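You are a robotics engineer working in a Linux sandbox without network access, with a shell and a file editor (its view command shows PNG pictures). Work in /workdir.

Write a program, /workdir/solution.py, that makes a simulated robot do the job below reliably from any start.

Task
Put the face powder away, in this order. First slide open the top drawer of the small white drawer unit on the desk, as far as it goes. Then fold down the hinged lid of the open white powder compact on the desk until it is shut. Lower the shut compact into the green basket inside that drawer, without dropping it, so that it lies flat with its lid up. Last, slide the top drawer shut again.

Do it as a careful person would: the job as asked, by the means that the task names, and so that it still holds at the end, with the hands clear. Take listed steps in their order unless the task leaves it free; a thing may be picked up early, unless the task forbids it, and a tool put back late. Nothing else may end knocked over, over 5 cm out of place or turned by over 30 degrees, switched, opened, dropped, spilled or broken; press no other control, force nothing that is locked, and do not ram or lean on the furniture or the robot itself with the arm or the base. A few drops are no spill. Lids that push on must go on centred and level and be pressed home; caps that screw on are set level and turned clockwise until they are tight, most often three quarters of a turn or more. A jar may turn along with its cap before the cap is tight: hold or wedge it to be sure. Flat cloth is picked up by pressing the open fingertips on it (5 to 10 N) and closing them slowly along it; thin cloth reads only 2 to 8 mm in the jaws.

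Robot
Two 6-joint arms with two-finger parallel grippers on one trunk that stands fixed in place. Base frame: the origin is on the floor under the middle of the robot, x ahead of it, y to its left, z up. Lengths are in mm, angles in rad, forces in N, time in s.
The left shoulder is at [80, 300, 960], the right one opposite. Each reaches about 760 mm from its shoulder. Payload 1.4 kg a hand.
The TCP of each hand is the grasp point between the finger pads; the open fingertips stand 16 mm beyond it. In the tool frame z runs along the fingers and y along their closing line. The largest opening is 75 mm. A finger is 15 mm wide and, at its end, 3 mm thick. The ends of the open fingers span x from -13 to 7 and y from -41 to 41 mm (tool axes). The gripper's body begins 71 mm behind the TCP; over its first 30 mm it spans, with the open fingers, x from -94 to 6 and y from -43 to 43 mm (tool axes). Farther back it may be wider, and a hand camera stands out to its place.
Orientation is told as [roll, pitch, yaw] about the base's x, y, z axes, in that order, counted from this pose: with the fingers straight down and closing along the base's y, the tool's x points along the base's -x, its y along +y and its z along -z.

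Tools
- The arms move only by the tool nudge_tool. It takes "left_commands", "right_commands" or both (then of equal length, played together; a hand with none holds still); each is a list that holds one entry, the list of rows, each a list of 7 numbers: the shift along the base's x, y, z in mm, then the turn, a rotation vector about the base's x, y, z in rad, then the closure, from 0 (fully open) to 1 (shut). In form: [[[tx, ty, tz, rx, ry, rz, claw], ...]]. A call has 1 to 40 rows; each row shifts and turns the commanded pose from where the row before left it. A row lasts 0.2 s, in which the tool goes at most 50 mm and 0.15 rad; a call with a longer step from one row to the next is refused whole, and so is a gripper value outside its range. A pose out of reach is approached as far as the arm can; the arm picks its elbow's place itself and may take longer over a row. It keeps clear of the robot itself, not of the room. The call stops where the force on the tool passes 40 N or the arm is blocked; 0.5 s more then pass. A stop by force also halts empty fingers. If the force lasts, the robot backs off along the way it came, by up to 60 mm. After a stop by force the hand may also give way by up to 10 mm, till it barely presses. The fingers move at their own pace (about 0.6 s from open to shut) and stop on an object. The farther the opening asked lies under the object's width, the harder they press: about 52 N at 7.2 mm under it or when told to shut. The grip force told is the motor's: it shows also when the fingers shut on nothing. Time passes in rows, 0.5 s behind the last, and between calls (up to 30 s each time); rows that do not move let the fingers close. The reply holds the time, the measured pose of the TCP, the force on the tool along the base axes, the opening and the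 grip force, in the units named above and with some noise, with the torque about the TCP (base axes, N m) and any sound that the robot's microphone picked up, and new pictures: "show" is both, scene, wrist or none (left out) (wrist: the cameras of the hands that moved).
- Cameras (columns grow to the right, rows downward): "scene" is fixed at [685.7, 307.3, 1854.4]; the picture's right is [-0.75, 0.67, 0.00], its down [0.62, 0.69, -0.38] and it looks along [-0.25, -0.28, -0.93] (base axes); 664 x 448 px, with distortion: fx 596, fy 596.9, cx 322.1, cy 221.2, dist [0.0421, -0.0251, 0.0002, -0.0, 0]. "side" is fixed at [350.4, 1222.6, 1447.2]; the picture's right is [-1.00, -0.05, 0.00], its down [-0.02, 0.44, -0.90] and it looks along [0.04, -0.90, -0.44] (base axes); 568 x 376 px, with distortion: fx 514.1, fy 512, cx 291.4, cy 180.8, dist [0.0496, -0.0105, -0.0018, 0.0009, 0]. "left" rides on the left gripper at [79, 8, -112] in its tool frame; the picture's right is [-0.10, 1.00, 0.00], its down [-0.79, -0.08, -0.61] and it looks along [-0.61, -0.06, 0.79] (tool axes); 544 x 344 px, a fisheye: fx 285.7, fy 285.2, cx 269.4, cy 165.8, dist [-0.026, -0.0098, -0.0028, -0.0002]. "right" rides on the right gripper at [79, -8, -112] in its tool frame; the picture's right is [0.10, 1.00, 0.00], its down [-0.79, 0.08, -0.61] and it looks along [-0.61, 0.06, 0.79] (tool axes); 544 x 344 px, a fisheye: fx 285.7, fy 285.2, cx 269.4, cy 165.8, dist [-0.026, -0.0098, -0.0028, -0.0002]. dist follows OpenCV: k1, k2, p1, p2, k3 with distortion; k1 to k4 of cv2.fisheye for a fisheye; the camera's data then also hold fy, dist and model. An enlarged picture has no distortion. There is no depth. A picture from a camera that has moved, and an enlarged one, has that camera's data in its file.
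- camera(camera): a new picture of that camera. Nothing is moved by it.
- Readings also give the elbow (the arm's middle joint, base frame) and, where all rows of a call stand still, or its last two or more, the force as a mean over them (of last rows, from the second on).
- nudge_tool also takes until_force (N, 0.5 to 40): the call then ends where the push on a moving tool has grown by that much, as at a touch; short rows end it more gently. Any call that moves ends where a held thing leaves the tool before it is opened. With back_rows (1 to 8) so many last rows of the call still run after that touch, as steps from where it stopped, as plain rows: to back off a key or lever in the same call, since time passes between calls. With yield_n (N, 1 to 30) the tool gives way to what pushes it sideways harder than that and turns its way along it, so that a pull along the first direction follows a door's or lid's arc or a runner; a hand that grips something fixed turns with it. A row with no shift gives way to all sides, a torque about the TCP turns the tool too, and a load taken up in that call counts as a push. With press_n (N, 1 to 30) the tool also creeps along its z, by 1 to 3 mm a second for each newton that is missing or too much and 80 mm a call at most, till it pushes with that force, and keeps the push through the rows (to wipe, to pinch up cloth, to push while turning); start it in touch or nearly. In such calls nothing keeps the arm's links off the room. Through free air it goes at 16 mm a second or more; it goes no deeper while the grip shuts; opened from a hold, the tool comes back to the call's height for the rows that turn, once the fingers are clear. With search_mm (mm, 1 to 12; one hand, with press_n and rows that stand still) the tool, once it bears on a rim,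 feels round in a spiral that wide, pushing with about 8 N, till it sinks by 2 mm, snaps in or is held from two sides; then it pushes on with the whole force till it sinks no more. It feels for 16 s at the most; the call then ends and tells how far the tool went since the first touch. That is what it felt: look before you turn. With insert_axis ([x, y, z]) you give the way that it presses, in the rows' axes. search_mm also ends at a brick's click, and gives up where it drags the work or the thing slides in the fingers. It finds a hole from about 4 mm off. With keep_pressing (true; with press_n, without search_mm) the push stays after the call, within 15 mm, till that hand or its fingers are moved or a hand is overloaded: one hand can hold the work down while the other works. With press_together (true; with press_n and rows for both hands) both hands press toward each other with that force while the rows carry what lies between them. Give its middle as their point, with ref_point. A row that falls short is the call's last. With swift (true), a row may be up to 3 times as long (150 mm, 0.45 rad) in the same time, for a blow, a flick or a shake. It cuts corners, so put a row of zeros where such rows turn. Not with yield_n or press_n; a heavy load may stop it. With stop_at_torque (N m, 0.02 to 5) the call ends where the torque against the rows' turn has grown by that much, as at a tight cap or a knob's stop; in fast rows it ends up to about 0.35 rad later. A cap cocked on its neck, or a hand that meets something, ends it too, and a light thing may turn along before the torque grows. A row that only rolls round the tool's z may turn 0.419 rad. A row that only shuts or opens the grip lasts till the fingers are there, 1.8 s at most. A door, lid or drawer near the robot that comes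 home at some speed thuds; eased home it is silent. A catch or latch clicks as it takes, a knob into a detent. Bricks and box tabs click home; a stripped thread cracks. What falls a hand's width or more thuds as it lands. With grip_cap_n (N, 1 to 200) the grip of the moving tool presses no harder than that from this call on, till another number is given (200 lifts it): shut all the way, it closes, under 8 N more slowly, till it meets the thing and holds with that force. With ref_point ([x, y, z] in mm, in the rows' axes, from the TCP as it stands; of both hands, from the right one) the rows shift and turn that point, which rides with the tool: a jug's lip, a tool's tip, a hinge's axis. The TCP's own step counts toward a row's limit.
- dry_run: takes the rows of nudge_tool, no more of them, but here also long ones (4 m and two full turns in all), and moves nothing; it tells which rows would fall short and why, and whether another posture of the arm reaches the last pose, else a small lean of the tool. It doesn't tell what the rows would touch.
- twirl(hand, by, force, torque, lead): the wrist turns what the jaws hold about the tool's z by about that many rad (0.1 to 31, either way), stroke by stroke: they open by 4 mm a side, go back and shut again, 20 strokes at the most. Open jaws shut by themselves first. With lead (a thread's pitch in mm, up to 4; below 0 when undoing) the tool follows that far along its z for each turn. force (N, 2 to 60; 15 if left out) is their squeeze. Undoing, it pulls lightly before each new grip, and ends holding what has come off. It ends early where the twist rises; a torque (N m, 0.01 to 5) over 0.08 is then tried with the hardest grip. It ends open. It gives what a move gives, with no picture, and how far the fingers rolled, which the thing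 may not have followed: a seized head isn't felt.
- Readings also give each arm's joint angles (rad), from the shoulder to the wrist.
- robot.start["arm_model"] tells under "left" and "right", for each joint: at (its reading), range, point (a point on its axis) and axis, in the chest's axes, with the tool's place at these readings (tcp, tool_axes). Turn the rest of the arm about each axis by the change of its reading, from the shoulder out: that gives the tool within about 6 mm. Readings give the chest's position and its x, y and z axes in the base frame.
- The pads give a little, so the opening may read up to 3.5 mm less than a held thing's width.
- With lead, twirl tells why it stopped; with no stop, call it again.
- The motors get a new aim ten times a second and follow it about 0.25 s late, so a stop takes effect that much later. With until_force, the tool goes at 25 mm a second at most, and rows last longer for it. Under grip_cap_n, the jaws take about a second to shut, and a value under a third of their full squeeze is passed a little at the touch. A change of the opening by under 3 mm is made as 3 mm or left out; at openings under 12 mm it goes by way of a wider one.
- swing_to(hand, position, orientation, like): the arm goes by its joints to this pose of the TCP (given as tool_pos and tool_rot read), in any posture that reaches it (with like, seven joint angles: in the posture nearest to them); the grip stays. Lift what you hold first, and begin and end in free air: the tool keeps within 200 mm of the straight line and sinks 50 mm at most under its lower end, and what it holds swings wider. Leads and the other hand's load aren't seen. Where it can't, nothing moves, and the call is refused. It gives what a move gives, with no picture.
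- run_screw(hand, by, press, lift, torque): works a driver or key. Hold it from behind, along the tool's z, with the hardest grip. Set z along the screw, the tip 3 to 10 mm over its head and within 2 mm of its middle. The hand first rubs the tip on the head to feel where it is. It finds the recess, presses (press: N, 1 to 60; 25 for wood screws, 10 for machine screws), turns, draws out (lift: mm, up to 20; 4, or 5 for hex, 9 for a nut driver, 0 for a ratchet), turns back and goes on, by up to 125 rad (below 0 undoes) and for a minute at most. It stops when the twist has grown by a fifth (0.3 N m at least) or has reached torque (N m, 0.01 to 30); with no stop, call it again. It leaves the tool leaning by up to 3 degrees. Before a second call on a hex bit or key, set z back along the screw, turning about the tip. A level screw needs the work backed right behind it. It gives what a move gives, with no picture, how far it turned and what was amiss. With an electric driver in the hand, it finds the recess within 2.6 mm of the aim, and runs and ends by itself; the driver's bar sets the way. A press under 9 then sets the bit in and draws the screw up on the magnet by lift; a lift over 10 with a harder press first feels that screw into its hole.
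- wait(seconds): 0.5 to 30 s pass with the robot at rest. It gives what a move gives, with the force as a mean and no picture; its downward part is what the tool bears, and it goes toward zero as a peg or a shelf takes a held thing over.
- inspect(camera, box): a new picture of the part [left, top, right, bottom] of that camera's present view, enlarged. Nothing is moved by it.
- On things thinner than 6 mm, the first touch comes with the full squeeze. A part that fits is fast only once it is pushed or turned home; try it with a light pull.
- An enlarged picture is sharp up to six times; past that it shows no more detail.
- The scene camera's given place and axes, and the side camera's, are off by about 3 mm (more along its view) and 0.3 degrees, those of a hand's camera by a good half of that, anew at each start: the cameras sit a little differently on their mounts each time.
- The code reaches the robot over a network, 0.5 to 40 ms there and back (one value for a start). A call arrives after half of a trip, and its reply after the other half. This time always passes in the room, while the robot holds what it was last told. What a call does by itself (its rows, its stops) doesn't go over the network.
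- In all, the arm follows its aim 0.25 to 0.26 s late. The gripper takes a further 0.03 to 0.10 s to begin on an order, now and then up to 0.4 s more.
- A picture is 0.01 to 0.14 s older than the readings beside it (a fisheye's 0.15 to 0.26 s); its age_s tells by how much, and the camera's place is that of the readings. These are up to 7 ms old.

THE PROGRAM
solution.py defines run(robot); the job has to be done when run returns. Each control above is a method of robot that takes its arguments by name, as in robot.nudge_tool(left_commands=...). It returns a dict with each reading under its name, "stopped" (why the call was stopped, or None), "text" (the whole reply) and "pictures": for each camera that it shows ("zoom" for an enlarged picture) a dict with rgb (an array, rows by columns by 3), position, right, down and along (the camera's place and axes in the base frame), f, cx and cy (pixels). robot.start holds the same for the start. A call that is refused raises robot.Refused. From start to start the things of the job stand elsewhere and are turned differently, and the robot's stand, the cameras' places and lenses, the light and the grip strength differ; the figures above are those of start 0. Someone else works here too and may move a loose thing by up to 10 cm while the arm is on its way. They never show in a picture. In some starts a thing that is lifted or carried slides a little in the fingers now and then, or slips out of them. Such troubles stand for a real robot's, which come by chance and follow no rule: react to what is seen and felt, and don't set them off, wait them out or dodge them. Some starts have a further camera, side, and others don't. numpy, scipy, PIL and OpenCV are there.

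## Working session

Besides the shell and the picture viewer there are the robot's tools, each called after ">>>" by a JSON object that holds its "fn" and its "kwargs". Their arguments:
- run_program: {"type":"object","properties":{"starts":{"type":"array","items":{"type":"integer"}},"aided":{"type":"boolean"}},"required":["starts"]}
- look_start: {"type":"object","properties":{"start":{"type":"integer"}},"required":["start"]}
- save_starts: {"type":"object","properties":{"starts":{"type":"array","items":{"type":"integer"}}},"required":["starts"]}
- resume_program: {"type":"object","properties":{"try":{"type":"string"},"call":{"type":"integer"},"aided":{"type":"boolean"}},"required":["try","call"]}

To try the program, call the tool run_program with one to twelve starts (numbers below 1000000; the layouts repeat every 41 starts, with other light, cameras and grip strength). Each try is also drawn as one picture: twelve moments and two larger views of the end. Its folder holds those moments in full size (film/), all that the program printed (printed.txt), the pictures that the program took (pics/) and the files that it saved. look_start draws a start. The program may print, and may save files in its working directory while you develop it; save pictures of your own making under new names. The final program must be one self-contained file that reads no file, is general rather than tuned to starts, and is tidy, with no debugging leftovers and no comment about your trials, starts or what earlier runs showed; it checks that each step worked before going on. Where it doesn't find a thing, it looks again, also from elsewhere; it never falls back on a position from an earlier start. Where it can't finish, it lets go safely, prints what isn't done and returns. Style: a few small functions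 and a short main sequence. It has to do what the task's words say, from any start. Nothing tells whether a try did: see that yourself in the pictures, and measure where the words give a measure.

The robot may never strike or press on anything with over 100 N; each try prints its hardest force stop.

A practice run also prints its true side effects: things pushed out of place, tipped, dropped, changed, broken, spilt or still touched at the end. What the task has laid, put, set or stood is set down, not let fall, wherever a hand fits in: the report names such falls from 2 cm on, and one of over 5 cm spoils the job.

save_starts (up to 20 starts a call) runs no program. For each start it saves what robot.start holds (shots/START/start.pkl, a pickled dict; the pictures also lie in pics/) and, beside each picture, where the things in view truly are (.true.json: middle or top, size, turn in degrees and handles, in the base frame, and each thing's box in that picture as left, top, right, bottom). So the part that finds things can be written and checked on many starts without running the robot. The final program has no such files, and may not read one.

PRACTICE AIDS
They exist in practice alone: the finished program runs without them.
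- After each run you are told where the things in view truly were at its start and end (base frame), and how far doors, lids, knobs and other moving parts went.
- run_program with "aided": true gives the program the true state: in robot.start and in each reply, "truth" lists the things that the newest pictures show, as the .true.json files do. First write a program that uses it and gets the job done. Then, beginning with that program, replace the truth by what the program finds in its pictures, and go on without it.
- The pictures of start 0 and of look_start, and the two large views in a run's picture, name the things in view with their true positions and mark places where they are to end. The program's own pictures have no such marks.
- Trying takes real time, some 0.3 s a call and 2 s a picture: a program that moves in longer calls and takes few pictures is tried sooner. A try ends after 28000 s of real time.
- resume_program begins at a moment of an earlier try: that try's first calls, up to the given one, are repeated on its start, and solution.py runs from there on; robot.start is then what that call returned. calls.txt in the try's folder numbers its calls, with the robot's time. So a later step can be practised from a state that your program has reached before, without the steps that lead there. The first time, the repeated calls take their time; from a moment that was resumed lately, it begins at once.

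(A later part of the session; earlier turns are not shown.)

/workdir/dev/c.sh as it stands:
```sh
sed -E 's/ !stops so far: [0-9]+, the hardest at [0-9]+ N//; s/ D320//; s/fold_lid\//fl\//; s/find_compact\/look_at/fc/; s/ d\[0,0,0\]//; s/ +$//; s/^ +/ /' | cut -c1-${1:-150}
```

>>> {"fn": "run_program", "kwargs": {"starts": [5,8,11,7], "aided": true}}

```text
start 5: the program ran to its end; ended at 224 s after 139 calls; force stops 0; side effects: none; picture: runs/014_start5/film.png
truly, at the start (base frame, mm): face drawer middle [815.0, -249.0, 939.0], slid to 0.0 (shut 0.0, open 320.0); setting powder compact lid middle [260.0, 257.0, 758.0], turned to 100.0 degrees (shut 0.0, open 125.0); setting powder compact middle [293.0, 274.0, 724.0], turned 117.0 degrees; champagne-cased red lipstick middle [571.0, -140.0, 772.0], turned -144.0 degrees; champagne-cased red lipstick cap middle [594.0, -169.0, 771.0], turned -144.0 degrees; rose lip tint middle [523.0, 97.0, 751.0], turned -140.0 degrees; lilac-cased currant lipstick middle [570.0, -142.0, 752.0], turned -136.0 degrees; lilac-cased currant lipstick cap middle [596.0, -168.0, 752.0], turned -136.0 degrees; clear lip gloss middle [579.0, 131.0, 752.0], turned -138.0 degrees; pale pink lip gloss middle [546.0, 94.0, 759.0], turned -141.0 degrees; mini lip gloss middle [518.0, 87.0, 738.0], turned -136.0 degrees; white basket middle [629.0, 361.0, 748.0], turned -132.0 degrees; yellow lip oil middle [564.0, 98.0, 755.0], turned -145.0 degrees; peach shimmer lip gloss middle [594.0, 129.0, 764.0], turned -138.0 degrees; bronze-cased brown lipstick middle [448.0, 63.0, 739.0], turned 136.0 degrees; clear-capped coral lipstick sleeve middle [567.0, -114.0, 759.0], turned to 810.0 degrees (shut 0.0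, open 810.0)
truly, at the end (base frame, mm): face drawer middle [815.0, -249.0, 939.0], slid to -0.0 (shut 0.0, open 320.0); setting powder compact lid middle [793.0, -149.0, 932.0], turned to -0.0 degrees (shut 0.0, open 125.0); setting powder compact middle [793.0, -149.0, 926.0], turned -134.0 degrees; green basket middle [799.0, -159.0, 948.0], turned 134.0 degrees; mulberry lip cream middle [651.0, 11.0, 783.0], turned -138.0 degrees; gold-cased chestnut lipstick middle [614.0, -21.0, 757.0], turned -138.0 degrees; coral lip gloss middle [647.0, -33.0, 757.0], turned -141.0 degrees; lip balm tube cap middle [550.0, 39.0, 763.0], turned -142.0 degrees; gold-capped cinnamon lipstick middle [639.0, 5.0, 757.0], turned -141.0 degrees; mauve-cased crimson lipstick middle [579.0, -72.0, 758.0], turned -137.0 degrees; mulberry lip cream cap middle [664.0, -4.0, 778.0], turned -138.0 degrees; black-cased berry liquid lipstick middle [612.0, -73.0, 756.0], turned -139.0 degrees; pale pink lip gloss cap middle [562.0, 74.0, 759.0], turned -141.0 degrees; gold-cased chestnut lipstick cap middle [641.0, -52.0, 757.0], turned -138.0 degrees; lip drawer middle [589.0, -23.0, 747.0], slid to 320.0 (shut 0.0, open 320.0); rust lip liner cap middle [529.0, -12.0, 754.0], turned -111.0 degrees
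truly, parts that move: face drawer slides from 0 (shut) to 320 (open) mm: 0 at the start, 0 to 320 on the way, -0 at the end; setting powder compact lid turns from 0 (shut) to 125 (open) degrees: 100 at the start, -0 to 100.1 on the way, -0 at the end; clear-capped coral lipstick sleeve turns from 0 (shut) to 810 (open) degrees: 810 at the start, 810 to 810 on the way, 810 at the end; clear-capped coral lipstick bullet slides from -1 (shut) to 34 (open) mm: 33 at the start, 33 to 33 on the way, 33 at the end; clear-capped dusky pink lipstick sleeve turns from 0 (shut) to 540 (open) degrees: 270 at the start, 270 to 270 on the way, 270 at the end; clear-capped dusky pink lipstick bullet slides from -1 (shut) to 23 (open) mm: 11 at the start, 11 to 11 on the way, 11 at the end; lip drawer slides from 0 (shut) to 320 (open) mm: 320 at the start, 320 to 320 on the way, 320 at the end; mirror head turns from -10 (shut) to 60 (open) degrees: 10 at the start, 10 to 10 on the way, 10 at the end

start 8: the program ran to its end; ended at 280 s after 172 calls; force stops 1, the hardest at 40 N; side effects: none; picture: runs/014_start8/film.png
truly, at the start (base frame, mm): face drawer middle [815.0, -320.0, 939.0], slid to 0.0 (shut 0.0, open 320.0); setting powder compact lid middle [407.0, 136.0, 758.0], turned to 100.0 degrees (shut 0.0, open 125.0); setting powder compact middle [375.0, 117.0, 724.0], turned -60.0 degrees; green basket middle [764.0, -274.0, 948.0], turned -69.0 degrees; champagne-cased red lipstick middle [571.0, -210.0, 772.0], turned -144.0 degrees; lilac-cased currant lipstick middle [570.0, -212.0, 752.0], turned -136.0 degrees; champagne-cased red lipstick cap middle [594.0, -240.0, 771.0], turned -144.0 degrees; clear-capped coral lipstick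 cap middle [552.0, -172.0, 756.0], turned 49.0 degrees; clear-capped coral lipstick bullet middle [552.0, -172.0, 757.0], slid to 33.0 (shut -1.0, open 34.0); navy-cased mocha lipstick cap middle [480.0, -128.0, 740.0], turned -152.0 degrees; clear-capped coral lipstick sleeve middle [567.0, -184.0, 759.0], turned to 810.0 degrees (shut 0.0, open 810.0); clear-capped coral lipstick middle [580.0, -195.0, 761.0], turned 49.0 degrees; lilac-cased currant lipstick cap middle [596.0, -239.0, 752.0], turned -136.0 degrees; pink-cased rose lipstick cap middle [434.0, -85.0, 760.0], turned -141.0 degrees; navy-cased mocha lipstick middle [465.0, -98.0, 740.0], turned -152.0 degrees; red liquid lipstick middle [590.0, -181.0, 754.0], turned -137.0 degrees
truly, at the end (base frame, mm): face drawer middle [815.0, -320.0, 939.0], slid to -0.0 (shut 0.0, open 320.0); setting powder compact lid middle [789.0, -273.0, 932.0], turned to -0.0 degrees (shut 0.0, open 125.0); setting powder compact middle [789.0, -273.0, 926.0], turned -81.0 degrees; green basket middle [761.0, -270.0, 948.0], turned -69.0 degrees; mulberry lip cream middle [651.0, -60.0, 783.0], turned -138.0 degrees; gold-cased chestnut lipstick middle [614.0, -91.0, 757.0], turned -138.0 degrees; mauve-cased crimson lipstick middle [579.0, -143.0, 758.0], turned -137.0 degrees; black-cased berry liquid lipstick middle [612.0, -144.0, 756.0], turned -139.0 degrees; coral lip gloss middle [647.0, -103.0, 757.0], turned -141.0 degrees; lip balm tube cap middle [550.0, -32.0, 763.0], turned -142.0 degrees; gold-capped cinnamon lipstick middle [639.0, -65.0, 757.0], turned -141.0 degrees; gold-cased chestnut lipstick cap middle [641.0, -122.0, 757.0], turned -138.0 degrees; lip drawer middle [589.0, -94.0, 747.0], slid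 to 320.0 (shut 0.0, open 320.0); rust lip liner cap middle [529.0, -83.0, 754.0], turned -111.0 degrees; mulberry lip cream cap middle [664.0, -75.0, 778.0], turned -138.0 degrees; clear-capped dusky pink lipstick cap middle [523.0, -65.0, 758.0], turned -117.0 degrees
truly, parts that move: face drawer slides from 0 (shut) to 320 (open) mm: 0 at the start, 0 to 320 on the way, -0 at the end; setting powder compact lid turns from 0 (shut) to 125 (open) degrees: 100 at the start, -0 to 100 on the way, -0 at the end; clear-capped coral lipstick bullet slides from -1 (shut) to 34 (open) mm: 33 at the start, 33 to 33 on the way, 33 at the end; clear-capped coral lipstick sleeve turns from 0 (shut) to 810 (open) degrees: 810 at the start, 810 to 810 on the way, 810 at the end; clear-capped dusky pink lipstick sleeve turns from 0 (shut) to 540 (open) degrees: 270 at the start, 270 to 270 on the way, 270 at the end; clear-capped dusky pink lipstick bullet slides from -1 (shut) to 23 (open) mm: 11 at the start, 11 to 11 on the way, 11 at the end; lip drawer slides from 0 (shut) to 320 (open) mm: 320 at the start, 320 to 320 on the way, 320 at the end; blush compact lid turns from 0 (shut) to 125 (open) degrees: -0 at the start, -0 to -0 on the way, -0 at the end

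start 11: the program ran to its end; ended at 285 s after 183 calls; force stops 1, the hardest at 41 N; side effects: none; picture: runs/014_start11/film.png
truly, at the start (base frame, mm): face drawer middle [850.0, -285.0, 939.0], slid to 0.0 (shut 0.0, open 320.0); setting powder compact lid middle [476.0, 160.0, 758.0], turned to 100.0 degrees (shut 0.0, open 125.0); setting powder compact middle [453.0, 132.0, 724.0], turned -40.0 degrees; green basket middle [753.0, -243.0, 948.0], turned -134.0 degrees; champagne-cased red lipstick middle [607.0, -175.0, 772.0], turned -144.0 degrees; lilac-cased currant lipstick middle [605.0, -177.0, 752.0], turned -136.0 degrees; champagne-cased red lipstick cap middle [629.0, -204.0, 771.0], turned -144.0 degrees; navy-cased mocha lipstick cap middle [516.0, -92.0, 740.0], turned -152.0 degrees; clear-capped coral lipstick cap middle [588.0, -137.0, 756.0], turned 49.0 degrees; clear-capped coral lipstick bullet middle [587.0, -136.0, 757.0], slid to 33.0 (shut -1.0, open 34.0); clear-capped coral lipstick sleeve middle [602.0, -149.0, 759.0], turned to 810.0 degrees (shut 0.0, open 810.0); pink-cased rose lipstick cap middle [469.0, -49.0, 760.0], turned -141.0 degrees; lilac-cased currant lipstick cap middle [631.0, -204.0, 752.0], turned -136.0 degrees; clear-capped coral lipstick middle [615.0, -160.0, 761.0], turned 49.0 degrees; navy-cased mocha lipstick middle [500.0, -63.0, 740.0], turned -152.0 degrees; red liquid lipstick middle [626.0, -146.0, 754.0], turned -137.0 degrees
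truly, at the end (base frame, mm): face drawer middle [850.0, -285.0, 939.0], slid to -0.0 (shut 0.0, open 320.0); setting powder compact lid middle [763.0, -241.0, 932.0], turned to -0.0 degrees (shut 0.0, open 125.0); setting powder compact middle [763.0, -241.0, 926.0], turned -136.0 degrees; green basket middle [753.0, -238.0, 948.0], turned -135.0 degrees; mulberry lip cream middle [686.0, -25.0, 783.0], turned -138.0 degrees; gold-cased chestnut lipstick middle [649.0, -56.0, 757.0], turned -138.0 degrees; mauve-cased crimson lipstick middle [615.0, -108.0, 758.0], turned -137.0 degrees; lip balm tube cap middle [585.0, 3.0, 763.0], turned -142.0 degrees; black-cased berry liquid lipstick middle [647.0, -109.0, 756.0], turned -139.0 degrees; coral lip gloss middle [683.0, -68.0, 757.0], turned -141.0 degrees; gold-capped cinnamon lipstick middle [675.0, -30.0, 757.0], turned -141.0 degrees; gold-cased chestnut lipstick cap middle [677.0, -87.0, 757.0], turned -138.0 degrees; mulberry lip cream cap middle [699.0, -39.0, 778.0], turned -138.0 degrees; lip drawer middle [624.0, -58.0, 747.0], slid to 320.0 (shut 0.0, open 320.0); rust lip liner cap middle [564.0, -47.0, 754.0], turned -111.0 degrees; pale pink lip gloss cap middle [597.0, 38.0, 759.0], turned -141.0 degrees
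truly, parts that move: face drawer slides from 0 (shut) to 320 (open) mm: 0 at the start, 0 to 320 on the way, -0 at the end; setting powder compact lid turns from 0 (shut) to 125 (open) degrees: 100 at the start, -0 to 100 on the way, -0 at the end; clear-capped coral lipstick bullet slides from -1 (shut) to 34 (open) mm: 33 at the start, 33 to 33 on the way, 33 at the end; clear-capped coral lipstick sleeve turns from 0 (shut) to 810 (open) degrees: 810 at the start, 810 to 810 on the way, 810 at the end; clear-capped dusky pink lipstick sleeve turns from 0 (shut) to 540 (open) degrees: 270 at the start, 270 to 270 on the way, 270 at the end; clear-capped dusky pink lipstick bullet slides from -1 (shut) to 23 (open) mm: 11 at the start, 11 to 11 on the way, 11 at the end; lip drawer slides from 0 (shut) to 320 (open) mm: 320 at the start, 320 to 320 on the way, 320 at the end; contour palette lid turns from 0 (shut) to 125 (open) degrees: -0 at the start, -0 to -0 on the way, -0 at the end

start 7: the program ran to its end; ended at 274 s after 173 calls; force stops 1, the hardest at 40 N; side effects: none; picture: runs/014_start7/film.png
truly, at the start (base frame, mm): face drawer middle [886.0, -249.0, 939.0], slid to 0.0 (shut 0.0, open 320.0); setting powder compact lid middle [548.0, 213.0, 758.0], turned to 100.0 degrees (shut 0.0, open 125.0); setting powder compact middle [565.0, 245.0, 724.0], turned 152.0 degrees; green basket middle [856.0, -168.0, 948.0], turned -147.0 degrees; bronze-cased brown lipstick middle [518.0, 63.0, 739.0], turned 136.0 degrees; rose lip tint middle [593.0, 97.0, 751.0], turned -140.0 degrees; nude liquid lipstick middle [523.0, 45.0, 755.0], turned 162.0 degrees; champagne-cased red lipstick middle [642.0, -140.0,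 772.0], turned -144.0 degrees; bronze-cased brown lipstick cap middle [497.0, 41.0, 739.0], turned 136.0 degrees; brick red lip lacquer middle [586.0, 74.0, 749.0], turned -137.0 degrees; champagne-cased red lipstick cap middle [665.0, -169.0, 771.0], turned -144.0 degrees; lilac-cased currant lipstick middle [641.0, -142.0, 752.0], turned -136.0 degrees; pale pink lip gloss middle [616.0, 94.0, 759.0], turned -141.0 degrees; berry lip gloss middle [608.0, 99.0, 739.0], turned -142.0 degrees; navy-cased mocha lipstick cap middle [551.0, -57.0, 740.0], turned -152.0 degrees; clear lip gloss middle [649.0, 131.0, 752.0], turned -138.0 degrees
truly, at the end (base frame, mm): face drawer middle [886.0, -249.0, 939.0], slid to -0.0 (shut 0.0, open 320.0); setting powder compact lid middle [839.0, -181.0, 932.0], turned to -0.0 degrees (shut 0.0, open 125.0); setting powder compact middle [839.0, -181.0, 926.0], turned -137.0 degrees; green basket middle [836.0, -174.0, 948.0], turned -139.0 degrees; mulberry lip cream middle [722.0, 11.0, 783.0], turned -138.0 degrees; gold-cased chestnut lipstick middle [685.0, -21.0, 757.0], turned -138.0 degrees; lip balm tube cap middle [620.0, 39.0, 763.0], turned -142.0 degrees; mauve-cased crimson lipstick middle [650.0, -72.0, 758.0], turned -137.0 degrees; coral lip gloss middle [718.0, -33.0, 757.0], turned -141.0 degrees; black-cased berry liquid lipstick middle [682.0, -73.0, 756.0], turned -139.0 degrees; gold-capped cinnamon lipstick middle [710.0, 5.0, 757.0], turned -141.0 degrees; lip drawer middle [659.0, -23.0, 747.0], slid to 320.0 (shut 0.0, open 320.0); pale pink lip gloss cap middle [633.0, 74.0, 759.0], turned -141.0 degrees; rust lip liner cap middle [599.0, -12.0, 754.0], turned -111.0 degrees; gold-cased chestnut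 lipstick cap middle [712.0, -52.0, 757.0], turned -138.0 degrees; clear-capped dusky pink lipstick cap middle [594.0, 6.0, 758.0], turned -117.0 degrees
truly, parts that move: face drawer slides from 0 (shut) to 320 (open) mm: 0 at the start, 0 to 320 on the way, -0 at the end; setting powder compact lid turns from 0 (shut) to 125 (open) degrees: 100 at the start, -0 to 100 on the way, -0 at the end; clear-capped coral lipstick bullet slides from -1 (shut) to 34 (open) mm: 33 at the start, 33 to 33 on the way, 33 at the end; clear-capped coral lipstick sleeve turns from 0 (shut) to 810 (open) degrees: 810 at the start, 810 to 810 on the way, 810 at the end; clear-capped dusky pink lipstick sleeve turns from 0 (shut) to 540 (open) degrees: 270 at the start, 270 to 270 on the way, 270 at the end; clear-capped dusky pink lipstick bullet slides from -1 (shut) to 23 (open) mm: 11 at the start, 11 to 11 on the way, 11 at the end; lip drawer slides from 0 (shut) to 320 (open) mm: 320 at the start, 320 to 320 on the way, 320 at the end; green eyeshadow palette lid turns from 0 (shut) to 125 (open) degrees: -0 at the start, -0 to -0 on the way, -0 at the end
```

```bash
cd /workdir; for s in 5 8 11 7; do echo == $s; cat runs/014_start$s/printed.txt | head -5; grep -n '!' runs/014_start$s/trace.txt | sed -E 's/ !stops so far: [0-9]+, the hardest at [0-9]+ N//' | grep '!' | sh dev/c.sh 220; done
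```

```text
== 5
86: 76 press_lid t130 d[0,0,-6] p[390,371,749] F[-3,-2,13] g0  !heard: click
125:108 lay_down/lower t170 d[8,-2,26] p[563,77,954] F[-3,2,1] g68  !left hand out of reach, approached as far as the arm can: row 3 (row 3: the arm can't take that pose from th
153:135 shut_drawer/slide t217 d[5,-5,0] p[667,-88,951] F[-16,-3,2] g9  !heard: thud
== 8
131:110 press_lid t185 d[0,0,-6] p[405,305,748] F[0,0,1] g0 !stopped in row 2 (left hand): the force on the tool passed its limit at 40 N (the readings are from after the  !heard: click
169:141 lay_down/lower t226 d[6,-2,24] p[564,-43,936] F[-2,3,1] g68  !left hand out of reach, approached as far as the arm can: row 3 (row 3: the arm can't take that pose from th
== 11
131:113 press_lid t176 d[0,0,-6] p[402,290,745] F[-4,1,16] g0  !heard: click
155:132 holds/grip t198 p[401,290,732] F[1,0,1] g64 !stopped in row 1 (left hand): the force on the tool passed its limit at 41 N (the readings are from after the
179:152 lay_down/lower t230 d[7,-8,41] p[521,-8,942] F[-4,2,3] g68  !left hand out of reach, approached as far as the arm can: row 3 (row 3: the arm can't take that pose from th
== 7
105: 91 fold_lid t148 p[422,301,762] F[1,1,1] g12  !left hand out of reach, approached as far as the arm can: row 1 (row 1: the arm can't take that pose from th
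120:104 press_lid t168 d[0,0,-6] p[409,297,748] F[-4,-1,11] g0  !heard: click
165:140 lay_down/lower t217 d[6,-4,25] p[615,67,956] F[-4,2,-1] g68  !left hand out of reach, approached as far as the arm can: row 2 (row 2: the arm can't take that pose from th
197:170 shut_drawer/slide t270 d[5,-5,0] p[732,-92,957] F[0,2,-1] g8 !stopped in row 6 (right hand): the force on the tool passed its limit at 40 N (the readings are from after the
```

```bash
cd /workdir && cat runs/014_start5/trace.txt | sh dev/c.sh 135
```

```text
 1  t2 d[-109,181,119] p[290,479,998] F[-1,-2,-3] g75
 2 open_drawer t4 d[3,49,124] p[400,-250,1008] F[2,-2,-1] g75
 3 open_drawer/find_handle t7 d[70,230,-29] p[469,-22,980] F[0,-2,-1] g75
 4 open_drawer/find_handle t8 p[469,-22,979] F[-1,-3,2] g75   D0 C[293,274,724] y27 t0 L100
 = search UNIT [662,-82,954] y135 L-0 tilt[0.7 1.5] s0.79 e876
 5 open_drawer/find_handle t11 d[115,17,-25] p[583,-3,959] F[-6,-4,4] g75
 6 open_drawer/find_handle t11 p[583,-3,960] F[-3,-3,2] g75   D0 C[293,274,724] y27 t0 L100
 = fit UNIT [662,-84,952] y135 L-0 tilt[0.5 0.9] s0.80 e978
 7 open_drawer/take_handle t13 d[51,-53,-8] p[634,-57,951] F[-1,-1,-1] g50
 8 open_drawer/take_handle t14 d[32,-31,1] p[666,-86,953] F[-4,-2,2] g50
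 9 take_handle/grip t15 p[666,-86,951] F[-4,-1,1] g9
 10 take_handle/grip t16 p[666,-86,951] F[-5,-1,2] g9
 11 open_drawer/slide t18 d[-42,42,-2] p[634,-52,952] F[9,1,0] g9
 12 open_drawer/slide t20 d[-41,44,1] p[594,-11,952] F[8,1,-1] g9
 13 open_drawer/slide t22 d[-40,44,0] p[554,30,952] F[5,-2,1] g9
 14 open_drawer/slide t24 d[-42,43,0] p[511,73,953] F[3,-4,2] g9
 15 open_drawer/slide t26 d[-43,42,1] p[470,115,954] F[0,-7,4] g9
 16 open_drawer/slide t29 d[-5,5,1] p[466,119,954] F[3,-5,2] g9
 17 open_drawer/slide t31 d[-5,5,0] p[461,124,954] F[2,-6,2] g9
 18 open_drawer/slide t33 d[-5,5,0] p[457,129,954] F[2,-7,3] g9
 19 open_drawer/slide t35 d[-5,5,0] p[452,133,954] F[2,-6,2] g9
 20 open_drawer/slide t37 d[-5,5,0] p[448,137,955] F[2,-7,2] g9
 21 open_drawer/slide t39 d[-5,5,0] p[443,143,955] F[2,-6,2] g9
 22 open_drawer/slide t41 d[-5,5,0] p[438,147,955] F[2,-7,3] g9
 23 open_drawer/slide t43 d[-5,5,0] p[438,148,955] F[3,-9,2] g9
 24 open_drawer/slide t46 d[-5,5,0] p[438,149,955] F[2,-13,4] g9
 25 open_drawer/slide t48 d[-5,5,0] p[438,149,956] F[5,-9,3] g9
 26 open_drawer/slide t50 d[-5,5,0] p[438,150,956] F[7,-9,3] g9
 27 open_drawer/slide t52 d[-5,5,0] p[437,150,956] F[7,-12,2] g9
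 28 open_drawer/slide t53 d[33,-34,0] p[439,147,955] F[3,4,1] g9
 29 open_drawer/slide t55 p[436,152,950] F[2,2,0] g50
 30 open_drawer t56 d[-35,35,5] p[399,188,958] F[-2,-1,2] g50
 31 open_drawer t58 d[2,-1,107] p[398,187,1069] F[-5,-9,-5] g50
 32 open_drawer t62 d[-78,-547,-35] p[320,-360,1024] F[-4,3,-5] g50
 33 look_at/travel t65 d[245,-416,124] p[532,66,1131] F[5,-1,4] g75
 34 find_basket/look_at t66 p[532,66,1131] F[1,1,1] g75   C[293,274,724] y27 t0 L100 B[573,67] y133
 = search BASKET [565,63,935] y130 L0 tilt[-0.6 -4.9] s0.96 e1905
 35 look_at/travel t70 d[-88,250,-202] p[448,312,929] F[2,0,2] g75
 36 fc t70 p[448,312,929] F[2,1,1] g75   C[293,274,724] y27 t0 L100 B[573,67] y133
 = search COMPACT [285,277,722] y113 L94 tilt[ 4.3 -4.6] s0.95 e381
 37 look_at/travel t74 d[-105,-36,-27] p[340,278,898] F[3,3,1] g75
 38 fc t75 p[341,278,898] F[2,1,1] g75   C[293,274,724] y27 t0 L100
 = search COMPACT [312,287,721] y24 L109 tilt[-2.4  3.3] s0.90 e553
 39 fl/travel t81 d[-85,-16,-71] p[255,262,829] F[0,0,2] g75
 40 fl/close_in t82 d[1,0,-2] p[254,264,827] F[-3,1,0] g45
 41 fl/close_in t83 p[254,264,827] F[-2,-1,0] g45   C[293,274,724] y27 t0 L100
 = follow COMPACT [304,267,722] y22 L105 tilt[-3.   2.8] s0.97 e675
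 42 fl/close_in t86 d[8,-14,-51] p[266,250,778] F[0,2,3] g45
 43 fl/close_in t86 d[-4,1,-2] p[262,251,775] F[-1,2,3] g45
 44 fl/close_in t87 p[261,251,775] F[0,1,0] g45   C[293,274,724] y27 t0 L100
 = follow COMPACT [300,263,720] y21 L105 tilt[-2.9  2.3] s0.95 e642
 45 holds/grip t90 p[260,251,773] F[0,2,1] g4
 46 holds/grip t91 p[260,251,773] F[0,1,-1] g4
 47 fl/holds t92 p[260,251,773] F[0,1,0] g4   C[297,274,724] y25 t0 L100
 = follow COMPACT [302,263,720] y21 L102 tilt[-2.3  0.9] s0.98 e541
 48 fold_lid t93 d[-1,-3,15] p[260,245,787] F[3,-1,-2] g4
 49 fold_lid t94 d[43,27,1] p[300,273,790] F[-4,1,0] g4
 50 fold_lid t95 d[47,23,-2] p[346,296,789] F[-6,0,1] g4
 51 fold_lid t96 d[46,22,-1] p[392,316,788] F[-2,0,1] g4
 52 fold_lid t98 d[49,23,1] p[441,340,789] F[-7,1,1] g4
 53 fold_lid t100 d[8,-2,-1] p[451,337,789] F[-6,0,1] g4
 54 fold_lid t103 d[9,9,-1] p[462,349,788] F[-5,0,0] g4
 55 fold_lid t103 d[-2,-3,-14] p[462,348,777] F[-6,-1,2] g4
 56 fold_lid t104 d[-12,3,-1] p[449,350,773] F[0,0,2] g4
 57 fold_lid t106 d[-10,5,2] p[439,356,776] F[5,2,0] g4
 58 fold_lid t107 d[-10,3,-4] p[432,358,776] F[4,2,3] g4
 59 fold_lid t108 d[-13,5,-10] p[423,363,771] F[0,1,4] g4
 60 fold_lid t109 d[-11,3,-13] p[414,367,762] F[0,0,8] g4
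 61 fold_lid t110 d[-5,1,-11] p[409,368,756] F[0,2,7] g4
 62 fold_lid t111 d[-1,0,-5] p[409,368,756] F[0,1,8] g4
 63 fold_lid t112 p[406,369,748] F[0,-1,6] g12
 64 fold_lid t113 d[-37,16,26] p[359,380,754] F[3,-1,-5] g12
 65 fold_lid t114 d[0,0,40] p[360,382,794] F[2,0,-6] g12
 66 look_at/travel t115 d[103,-33,135] p[461,351,937] F[-5,-2,-1] g75
 67 fc t116 p[461,350,937] F[-4,-2,0] g75   C[399,363,724] y168 t0 L15
 = search COMPACT [405,360,721] y164 L13 tilt[ 4.5 -1.9] s0.96 e490
 68 press_lid/travel t123 d[-66,13,-122] p[399,364,816] F[2,1,2] g75
 69 press_lid/close_in t124 d[-4,-1,-1] p[392,362,808] F[5,2,-1] g75
 70 press_lid/close_in t124 d[3,1,7] p[395,363,814] F[2,1,-2] g75
 71 press_lid/close_in t125 p[395,363,814] F[2,1,-1] g75   C[399,363,724] y168 t0 L15
 = follow COMPACT [405,366,719] y164 L14 tilt[ 0.4 -2.2] s0.98 e583
 72 press_lid t126 d[-4,7,-40] p[395,369,781] F[4,-1,1] g47
 73 press_lid t127 d[-4,0,-7] p[390,369,774] F[-5,-1,2] g19
 74 press_lid t129 d[-2,2,-25] p[390,371,754] F[0,-1,6] g0
 75 press_lid t130 d[0,0,-6] p[390,371,752] F[-1,-1,9] g0
 76 press_lid t130 d[0,0,-6] p[390,371,749] F[-3,-2,13] g0  !heard: click
 77 press_lid t132 d[2,0,73] p[384,371,801] F[-4,-2,-2] g0
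 78 press_lid t133 p[385,372,801] F[1,-1,-2] g75
 79 press_lid t134 p[385,372,801] F[1,0,-2] g75   C[399,363,724] y168 t0 L-0
 = follow COMPACT [402,366,716] y164 L1 tilt[ 1.1 -4.4] s0.98 e542
 80 look_at/travel t135 d[-23,-4,103] p[363,369,905] F[-5,0,-3] g75
 81 fc t136 p[363,368,906] F[-1,1,-1] g75   C[399,363,724] y168 t0 L-0 B[573,67] y133
 = search COMPACT [399,357,713] y164 L2 tilt[ 1.6 -3.7] s0.97 e505
 82 pick_up/travel t141 d[21,-7,-110] p[390,362,804] F[2,0,4] g75
 83 pick_up/close_in t142 d[-6,-1,-8] p[382,360,792] F[2,0,1] g75
 84 pick_up/close_in t142 d[2,1,3] p[382,360,792] F[1,1,-1] g75
 85 pick_up/close_in t143 d[2,1,3] p[383,361,794] F[2,1,-2] g75
 86 pick_up/close_in t144 p[383,361,794] F[2,0,-1] g75   C[399,363,724] y168 t0 L-0
 = follow COMPACT [404,367,722] y164 L1 tilt[ 2.  -4.2] s0.98 e541
 87 pick_up/close_in t145 d[6,10,-32] p[392,370,768] F[-1,-2,2] g75
 88 pick_up/close_in t146 d[-2,1,-6] p[390,373,763] F[1,-1,3] g75
 89 pick_up/close_in t146 p[390,373,763] F[0,-1,3] g75   C[399,363,724] y168 t0 L-0
 = follow COMPACT [402,368,723] y164 L0 tilt[ 1.9 -4.1] s0.98 e572
 90 pick_up/close_in t148 d[-3,-1,-23] p[389,373,743] F[-2,1,8] g75
 91 pick_up/close_in t149 p[389,372,743] F[-2,-1,8] g75   C[399,363,724] y168 t0 L-0
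 = follow COMPACT [402,368,722] y164 L0 tilt[ 1.7 -3.7] s0.98 e521
 92 pick_up t150 d[0,0,-7] p[389,372,742] F[-7,0,17] g75
 93 holds/grip t151 p[391,372,742] F[-4,-2,14] g59
 94 holds/grip t152 p[391,372,742] F[-4,-1,15] g59
 95 pick_up/holds t153 p[391,372,742] F[-5,-1,16] g59   C[400,365,724] y168 t0 L-0
 = follow COMPACT [403,370,722] y165 L0 tilt[ 2.  -3.7] s0.99 e470
 96 pick_up t154 d[0,0,55] p[381,370,779] F[0,0,-4] g59
 97 hover/travel t158 d[98,-204,261] p[483,170,1045] F[-8,2,-6] g59
 98 hover/travel t159 d[45,-55,-5] p[528,114,1040] F[-6,2,-4] g59
 99 lay_down/hover t160 p[528,114,1040] F[-10,4,-7] g59   C[533,111,1019] y133 t3 L0 B[573,67] y133
 = follow BASKET [574,61,929] y129 L0 tilt[-3.  -4.2] s0.93 e1026
100 lay_down/lower t162 d[31,-35,-28] p[559,81,1016] F[4,0,3] g59
101 lay_down/lower t162 d[0,-2,-4] p[558,78,1009] F[4,-1,3] g59
102 lay_down/lower t164 d[1,1,-23] p[560,78,987] F[1,1,-1] g59
103 lay_down/lower t165 d[0,1,-23] p[560,79,965] F[-8,2,-3] g59
104 lay_down/lower t166 d[-1,0,-19] p[562,78,952] F[11,-4,6] g59
105 lay_down/lower t166 d[-3,0,-6] p[564,78,951] F[7,-2,5] g59
106 lay_down/lower t168 d[0,0,-7] p[567,77,950] F[6,-2,6] g59
107 lay_down/lower t168 p[565,77,948] F[-6,3,-1] g68
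108 lay_down/lower t170 d[8,-2,26] p[563,77,954] F[-3,2,1] g68  !left hand out of reach, approached as far as the arm can: row 3 (row 3
109 lay_down/lower t170 d[-3,2,10] p[560,81,952] F[14,-5,2] g68
110 lay_down/lower t172 d[0,-2,34] p[558,76,986] F[10,-5,3] g68
111 lay_down/lower t173 d[1,3,26] p[560,78,1012] F[8,-3,2] g68
112 lay_down/lower t174 d[-29,35,22] p[532,112,1032] F[6,-2,2] g68
113 look_at/travel t177 d[-10,-15,58] p[522,99,1095] F[5,-4,3] g75
114 look_at/travel t178 d[48,-52,-5] p[569,48,1098] F[-8,8,-5] g75
115 lies_in_basket/look_at t179 p[569,48,1099] F[-4,5,-4] g75   C[567,77,926] y136 t0 L-0 B[573,67] y134
 = search COMPACT [575,68,936] y132 L-33 tilt[ 0.  -0.2] s0.95 e480
116 travel t184 d[-279,432,-95] p[289,478,999] F[-4,-2,-1] g75
117 shut_drawer t185 d[0,0,10] p[320,-360,1034] F[-2,2,-3] g50
118 shut_drawer t189 d[81,546,31] p[402,185,1070] F[-2,-10,-5] g50
119 shut_drawer t190 d[-1,1,-115] p[402,187,949] F[-3,-5,2] g50
120 shut_drawer/take_handle t191 d[9,-11,6] p[408,179,955] F[0,2,1] g50
121 shut_drawer/take_handle t192 d[3,-3,0] p[412,176,950] F[1,5,-2] g50
122 shut_drawer/take_handle t193 d[-1,0,6] p[412,176,956] F[3,8,-5] g50
123 shut_drawer/take_handle t194 d[31,-33,-1] p[442,143,954] F[2,5,-2] g50
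124 take_handle/grip t195 p[442,143,955] F[2,3,0] g9
125 take_handle/grip t196 p[442,143,955] F[1,3,0] g9
126 shut_drawer/slide t198 d[41,-43,0] p[474,111,954] F[-2,5,0] g9
127 shut_drawer/slide t200 d[42,-43,-1] p[516,68,953] F[-4,2,0] g9
128 shut_drawer/slide t202 d[42,-43,-1] p[560,22,952] F[-4,2,0] g9
129 shut_drawer/slide t204 d[42,-43,-1] p[602,-21,952] F[-9,-2,1] g9
130 shut_drawer/slide t206 d[42,-43,0] p[645,-65,951] F[-10,-2,1] g9
131 shut_drawer/slide t209 d[5,-5,0] p[650,-70,951] F[-11,-2,0] g9
132 shut_drawer/slide t211 d[5,-5,0] p[654,-75,951] F[-11,-3,0] g9
133 shut_drawer/slide t213 d[5,-5,0] p[660,-80,951] F[-12,-2,0] g9
134 shut_drawer/slide t215 d[5,-5,0] p[664,-85,951] F[-12,-3,0] g9
135 shut_drawer/slide t217 d[5,-5,0] p[667,-88,951] F[-16,-3,2] g9  !heard: thud
136 shut_drawer/slide t219 d[5,-5,0] p[668,-88,950] F[-30,-6,4] g9
137 shut_drawer/slide t220 d[-8,8,-1] p[667,-88,951] F[-10,-2,0] g9
138 shut_drawer/slide t222 p[667,-86,951] F[-1,0,0] g50
139 shut_drawer t224 d[-76,78,0] p[601,-16,951] F[6,4,-4] g50
```

```bash
cd /workdir && sed -n '60,215p' runs/014_start8/trace.txt | sh dev/c.sh 125
```

```text
 50 look_at/travel t103 d[-194,-102,3] p[356,130,933] F[4,0,-3] g75
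 51 fc t104 p[356,130,933] F[4,0,1] g75   C[375,117,724] y-150 t0 L100 B[538,-47] y-69
 = search COMPACT [379,117,715] y-150 L98 tilt[0.2 3.2] s0.94 e716
 52 look_at/travel t108 d[-27,-19,-67] p[325,112,865] F[-4,4,0] g75
 53 fc t108 p[324,112,865] F[-3,2,0] g75   C[375,117,724] y-150 t0 L100 B[538,-47] y-69
 = search COMPACT [383,122,718] y-151 L99 tilt[-1.2  5.7] s0.94 e814
 54 fl/travel t114 d[77,65,-53] p[402,176,813] F[-5,0,1] g75
 55 fl/close_in t114 d[-1,1,0] p[400,176,813] F[-3,0,0] g45
 56 fl/close_in t115 p[401,177,813] F[-3,0,0] g45   C[375,117,724] y-150 t0 L100 B[538,-47] y-69
 = follow COMPACT [377,115,710] y-152 L100 tilt[-1.8  2.5] s0.91 e481
 57 fl/close_in t118 d[12,-43,-48] p[412,135,766] F[-3,1,2] g45
 58 fl/close_in t119 p[412,135,766] F[-2,2,2] g45   C[375,117,724] y-150 t0 L100 B[538,-47] y-69
 = follow COMPACT [376,111,708] y-155 L99 tilt[-2.4  3.5] s0.84 e368
 59 holds/grip t123 p[414,134,766] F[-2,0,0] g4
 60 holds/grip t124 p[414,134,766] F[-2,0,0] g4
 61 fl/holds t124 p[414,134,766] F[-2,0,1] g4   C[378,120,727] y-152 t5 L91 B[538,-47] y-69
 = follow COMPACT [382,120,712] y-154 L91 tilt[-2.8  6.7] s0.93 e464
 62 fold_lid t125 d[-2,-6,12] p[412,129,772] F[6,0,-5] g4
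 63 fold_lid t126 d[11,50,6] p[418,178,774] F[1,-1,-4] g4
 64 fold_lid t128 d[15,52,3] p[436,231,785] F[-4,-2,0] g4
 65 fold_lid t129 d[8,51,-7] p[444,282,778] F[-1,-2,1] g4
 66 fold_lid t130 d[11,51,0] p[455,334,778] F[-5,-3,2] g4
 67 fold_lid t131 d[-1,0,0] p[456,334,776] F[0,0,1] g4
 68 fold_lid t131 d[-1,0,2] p[452,331,773] F[4,2,-3] g4
 69 fold_lid t132 d[3,2,-9] p[458,335,772] F[-1,-2,2] g4
 70 fold_lid t133 d[-13,-8,-8] p[451,329,766] F[4,2,0] g4
 71 fold_lid t134 d[-15,-8,-4] p[434,319,761] F[4,2,-3] g4
 72 fold_lid t136 d[-7,-5,-5] p[424,314,754] F[1,1,2] g4
 73 fold_lid t136 d[3,0,1] p[425,314,754] F[1,0,0] g4
 74 fold_lid t137 p[425,314,754] F[0,-1,1] g12
 75 fold_lid t138 d[-34,15,31] p[392,328,783] F[4,-2,-6] g12
 76 fold_lid t139 d[0,0,40] p[389,327,822] F[1,0,-4] g12
 77 look_at/travel t141 d[84,2,100] p[473,329,924] F[-5,2,-2] g75
 78 fc t142 p[473,329,924] F[-4,1,-1] g75   C[415,316,724] y-143 t0 L52 B[538,-47] y-69
 = search COMPACT [410,319,717] y-143 L54 tilt[-0.4  0.1] s0.95 e499
 79 fl/travel t146 d[-89,-29,-117] p[387,301,809] F[1,0,1] g75
 80 fl/close_in t147 d[-3,-1,-2] p[385,300,807] F[0,1,3] g57
 81 fl/close_in t148 p[385,300,807] F[1,1,1] g48   C[415,316,724] y-143 t0 L52 B[538,-47] y-69
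 = follow COMPACT [418,317,712] y-143 L52 tilt[1.4 2.3] s0.98 e688
 82 fl/close_in t150 d[35,18,-48] p[416,318,758] F[-2,-1,3] g45
 83 fl/close_in t151 d[4,1,1] p[421,318,760] F[-3,1,1] g45
 84 fl/close_in t152 p[421,318,760] F[-4,0,2] g45   C[415,316,724] y-143 t0 L52 B[538,-47] y-69
 = follow COMPACT [418,319,711] y-143 L53 tilt[1.4 2.3] s0.99 e672
 85 holds/grip t155 p[422,318,759] F[-1,0,1] g3
 86 holds/grip t156 p[422,318,759] F[0,0,1] g4
 87 fl/holds t157 p[422,318,759] F[-1,-1,1] g4   C[416,317,725] y-144 t0 L49 B[538,-47] y-69
 = follow COMPACT [420,320,713] y-144 L51 tilt[0.3 3.2] s0.99 e592
 88 fold_lid t158 d[-2,2,12] p[417,319,767] F[4,-2,-5] g4
 89 fold_lid t159 d[5,-1,5] p[421,319,770] F[1,-2,-3] g4
 90 fold_lid t159 d[2,-3,1] p[422,318,771] F[4,-2,-4] g4
 91 fold_lid t160 d[2,-4,0] p[424,315,772] F[-1,2,-2] g4
 92 fold_lid t161 d[2,-2,0] p[426,312,772] F[1,0,1] g4
 93 fold_lid t162 d[0,1,-1] p[426,312,773] F[0,0,0] g4
 94 fold_lid t162 d[-1,1,-1] p[427,312,774] F[0,0,0] g4
 95 fold_lid t163 d[-2,1,-16] p[427,314,760] F[-2,1,1] g4
 96 fold_lid t164 d[-8,-5,-11] p[421,308,749] F[2,0,4] g4
 97 fold_lid t165 d[-6,-2,-6] p[414,307,743] F[2,0,4] g4
 98 fold_lid t166 d[1,-1,0] p[415,307,742] F[1,1,3] g4
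 99 fold_lid t167 p[415,307,742] F[0,1,3] g12
100 fold_lid t168 d[-33,-23,25] p[382,283,763] F[2,1,-6] g12
101 fold_lid t169 d[0,0,40] p[381,283,802] F[2,2,-7] g12
102 look_at/travel t171 d[82,53,119] p[461,334,925] F[-7,1,-1] g75
103 fc t172 p[461,334,925] F[-5,-1,0] g75   C[417,314,724] y-145 t0 L25 B[538,-47] y-69
 = search COMPACT [408,320,717] y-145 L30 tilt[-0.7 -0.6] s0.96 e479
104 press_lid/travel t178 d[-62,-20,-114] p[404,314,816] F[-5,-1,1] g75
105 press_lid/close_in t179 d[-5,0,-5] p[399,314,810] F[0,0,1] g75
106 press_lid/close_in t180 p[399,314,810] F[0,-1,0] g75   C[417,314,724] y-145 t0 L25 B[538,-47] y-69
 = follow COMPACT [417,314,716] y-145 L25 tilt[-1.2  2.8] s0.98 e674
107 press_lid t181 d[9,-7,-31] p[407,308,778] F[0,0,0] g40
108 press_lid t183 d[-4,-4,-34] p[405,305,750] F[0,0,5] g0
109 press_lid t184 d[0,0,-6] p[404,304,748] F[-3,0,9] g0
110 press_lid t185 d[0,0,-6] p[405,305,748] F[0,0,1] g0 !stopped in row 2 (left hand): the force on the tool passed its limit
111 press_lid t186 d[0,0,60] p[400,305,801] F[1,-1,-3] g0
112 press_lid t187 p[400,305,801] F[0,0,-2] g75
113 press_lid t188 p[400,305,801] F[-1,0,-2] g75   C[419,312,724] y-144 t0 L-0 B[538,-47] y-69
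 = follow COMPACT [420,309,713] y-144 L1 tilt[1.5 1.9] s0.98 e538
114 look_at/travel t189 d[-24,-15,100] p[377,290,899] F[0,-1,-2] g75
115 fc t190 p[377,290,899] F[1,0,-2] g75   C[419,312,724] y-144 t0 L-0 B[538,-47] y-69
 = search COMPACT [418,293,710] y-143 L1 tilt[5.3 2. ] s0.97 e506
116 pick_up/travel t195 d[29,-6,-107] p[412,282,801] F[2,0,1] g75
117 pick_up/close_in t196 d[-6,1,-9] p[404,284,792] F[0,1,1] g75
118 pick_up/close_in t196 p[404,284,792] F[-1,3,2] g75   C[419,312,724] y-144 t0 L-0 B[538,-47] y-69
 = follow COMPACT [422,312,710] y-143 L0 tilt[1.3 2.8] s0.98 e539
119 pick_up/close_in t198 d[6,19,-43] p[411,302,749] F[0,-1,0] g75
120 pick_up/close_in t199 p[411,302,749] F[-1,0,2] g75   C[419,312,724] y-144 t0 L-0 B[538,-47] y-69
 = follow COMPACT [421,314,710] y-143 L-0 tilt[0.7 2.5] s0.98 e542
121 pick_up/close_in t200 d[-2,3,-22] p[411,305,728] F[0,-2,4] g75
122 pick_up/close_in t201 p[411,305,728] F[1,-2,3] g75   C[419,312,724] y-144 t0 L-0 B[538,-47] y-69
 = follow COMPACT [420,314,711] y-143 L-1 tilt[0.5 2.7] s0.96 e431
123 pick_up t202 d[0,0,-5] p[412,305,728] F[-4,-2,11] g74
124 holds/grip t203 p[413,306,728] F[-3,-1,8] g59
125 holds/grip t204 p[413,306,728] F[-3,-1,8] g59
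126 pick_up/holds t205 p[413,306,728] F[-4,-1,8] g59   C[422,310,724] y-144 t0 L-0 B[538,-47] y-69
 = follow COMPACT [423,312,710] y-144 L-0 tilt[0.6 2.4] s0.96 e367
127 pick_up t206 d[0,0,55] p[403,307,769] F[2,-1,-6] g59
128 hover/travel t209 d[22,6,281] p[429,311,1046] F[-3,0,-5] g59
129 hover/travel t213 d[71,-364,-20] p[500,-50,1035] F[-6,7,-4] g59
130 lay_down/hover t214 p[499,-50,1035] F[-4,4,-2] g59   C[507,-55,1032] y-177 t10 L0 B[538,-47] y-69
 = follow BASKET [542,-41,914] y112 L0 tilt[0.7 0.7] s0.90 e703
131 lay_down/lower t216 d[56,5,-39] p[546,-50,1005] F[-5,4,1] g59
132 lay_down/lower t217 d[9,5,-9] p[560,-42,983] F[-5,5,-2] g59
133 lay_down/lower t218 d[-5,-3,-13] p[558,-45,974] F[5,-6,2] g59
134 lay_down/lower t219 d[-3,0,-4] p[556,-44,968] F[2,-3,1] g59
135 lay_down/lower t220 d[-1,-1,-21] p[553,-46,952] F[-2,2,1] g59
136 lay_down/lower t221 d[2,1,-4] p[554,-45,946] F[0,0,0] g59
137 lay_down/lower t222 d[0,0,-16] p[556,-44,934] F[-5,4,-1] g59
138 lay_down/lower t222 d[-1,-1,-4] p[556,-45,934] F[-4,3,0] g59
139 lay_down/lower t224 d[0,0,-7] p[562,-45,934] F[8,-8,7] g59
140 lay_down/lower t225 p[562,-46,932] F[1,-2,3] g68
141 lay_down/lower t226 d[6,-2,24] p[564,-43,936] F[-2,3,1] g68  !left hand out of reach, approached as far as the arm can: r
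142 lay_down/lower t227 d[-9,-2,12] p[557,-45,937] F[4,-4,1] g68
143 lay_down/lower t228 d[-2,0,32] p[551,-47,966] F[-3,3,-2] g68
144 lay_down/lower t229 d[4,2,29] p[556,-45,994] F[-2,1,-2] g68
145 lay_down/lower t231 d[-45,-6,24] p[511,-51,1023] F[6,-6,2] g68
146 look_at/travel t234 d[0,0,63] p[511,-54,1085] F[3,-3,2] g75
147 look_at/travel t234 d[48,23,2] p[556,-29,1097] F[-10,4,-5] g75
148 lies_in_basket/look_at t235 p[556,-29,1097] F[-6,2,-3] g75   C[563,-46,926] y-171 t0 L-0 B[535,-44] y-69
 = search COMPACT [584,-44,908] y-171 L7 tilt[1.1 5. ] s0.84 e293
149 travel t240 d[-266,509,-93] p[292,479,1003] F[2,-1,3] g75
150 shut_drawer t241 d[1,-1,2] p[320,-361,1034] F[-2,1,-2] g50
151 shut_drawer t244 d[56,466,39] p[376,102,1072] F[-1,0,0] g50
152 shut_drawer t246 d[1,3,-110] p[378,106,967] F[0,-3,1] g50
153 shut_drawer/take_handle t247 d[8,-12,-4] p[385,97,955] F[1,6,-5] g50
154 shut_drawer/take_handle t247 d[2,-3,8] p[387,93,964] F[0,4,-4] g50
155 shut_drawer/take_handle t249 d[32,-31,-1] p[420,62,965] F[1,3,-3] g50
156 take_handle/grip t250 p[419,63,964] F[1,3,1] g9
157 take_handle/grip t251 p[419,63,964] F[2,3,0] g9
158 shut_drawer/slide t253 d[43,-42,-1] p[455,28,964] F[-4,3,0] g9
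159 shut_drawer/slide t255 d[43,-42,0] p[498,-15,965] F[-3,3,0] g9
160 shut_drawer/slide t257 d[43,-42,1] p[540,-56,966] F[-9,-1,0] g9
161 shut_drawer/slide t259 d[43,-42,0] p[581,-98,966] F[-7,0,2] g9
162 shut_drawer/slide t261 d[42,-43,0] p[625,-142,967] F[-9,-1,1] g9
163 shut_drawer/slide t263 d[5,-5,0] p[629,-146,967] F[-8,-1,1] g9
164 shut_drawer/slide t266 d[5,-5,0] p[634,-150,967] F[-9,-2,1] g9
165 shut_drawer/slide t268 d[5,-5,0] p[639,-156,967] F[-10,-1,2] g9
166 shut_drawer/slide t270 d[5,-5,0] p[644,-160,967] F[-11,-1,2] g9
167 shut_drawer/slide t272 d[5,-5,0] p[648,-165,967] F[-15,-1,2] g9
168 shut_drawer/slide t274 d[5,-5,0] p[648,-165,967] F[-21,-1,3] g9
169 shut_drawer/slide t276 d[5,-5,0] p[649,-166,966] F[-29,0,4] g9
170 shut_drawer/slide t277 d[-12,12,0] p[648,-165,967] F[-8,0,1] g9
171 shut_drawer/slide t278 p[650,-170,970] F[-3,-1,1] g50
172 shut_drawer t280 d[-80,83,-3] p[576,-90,960] F[4,1,-2] g50
```

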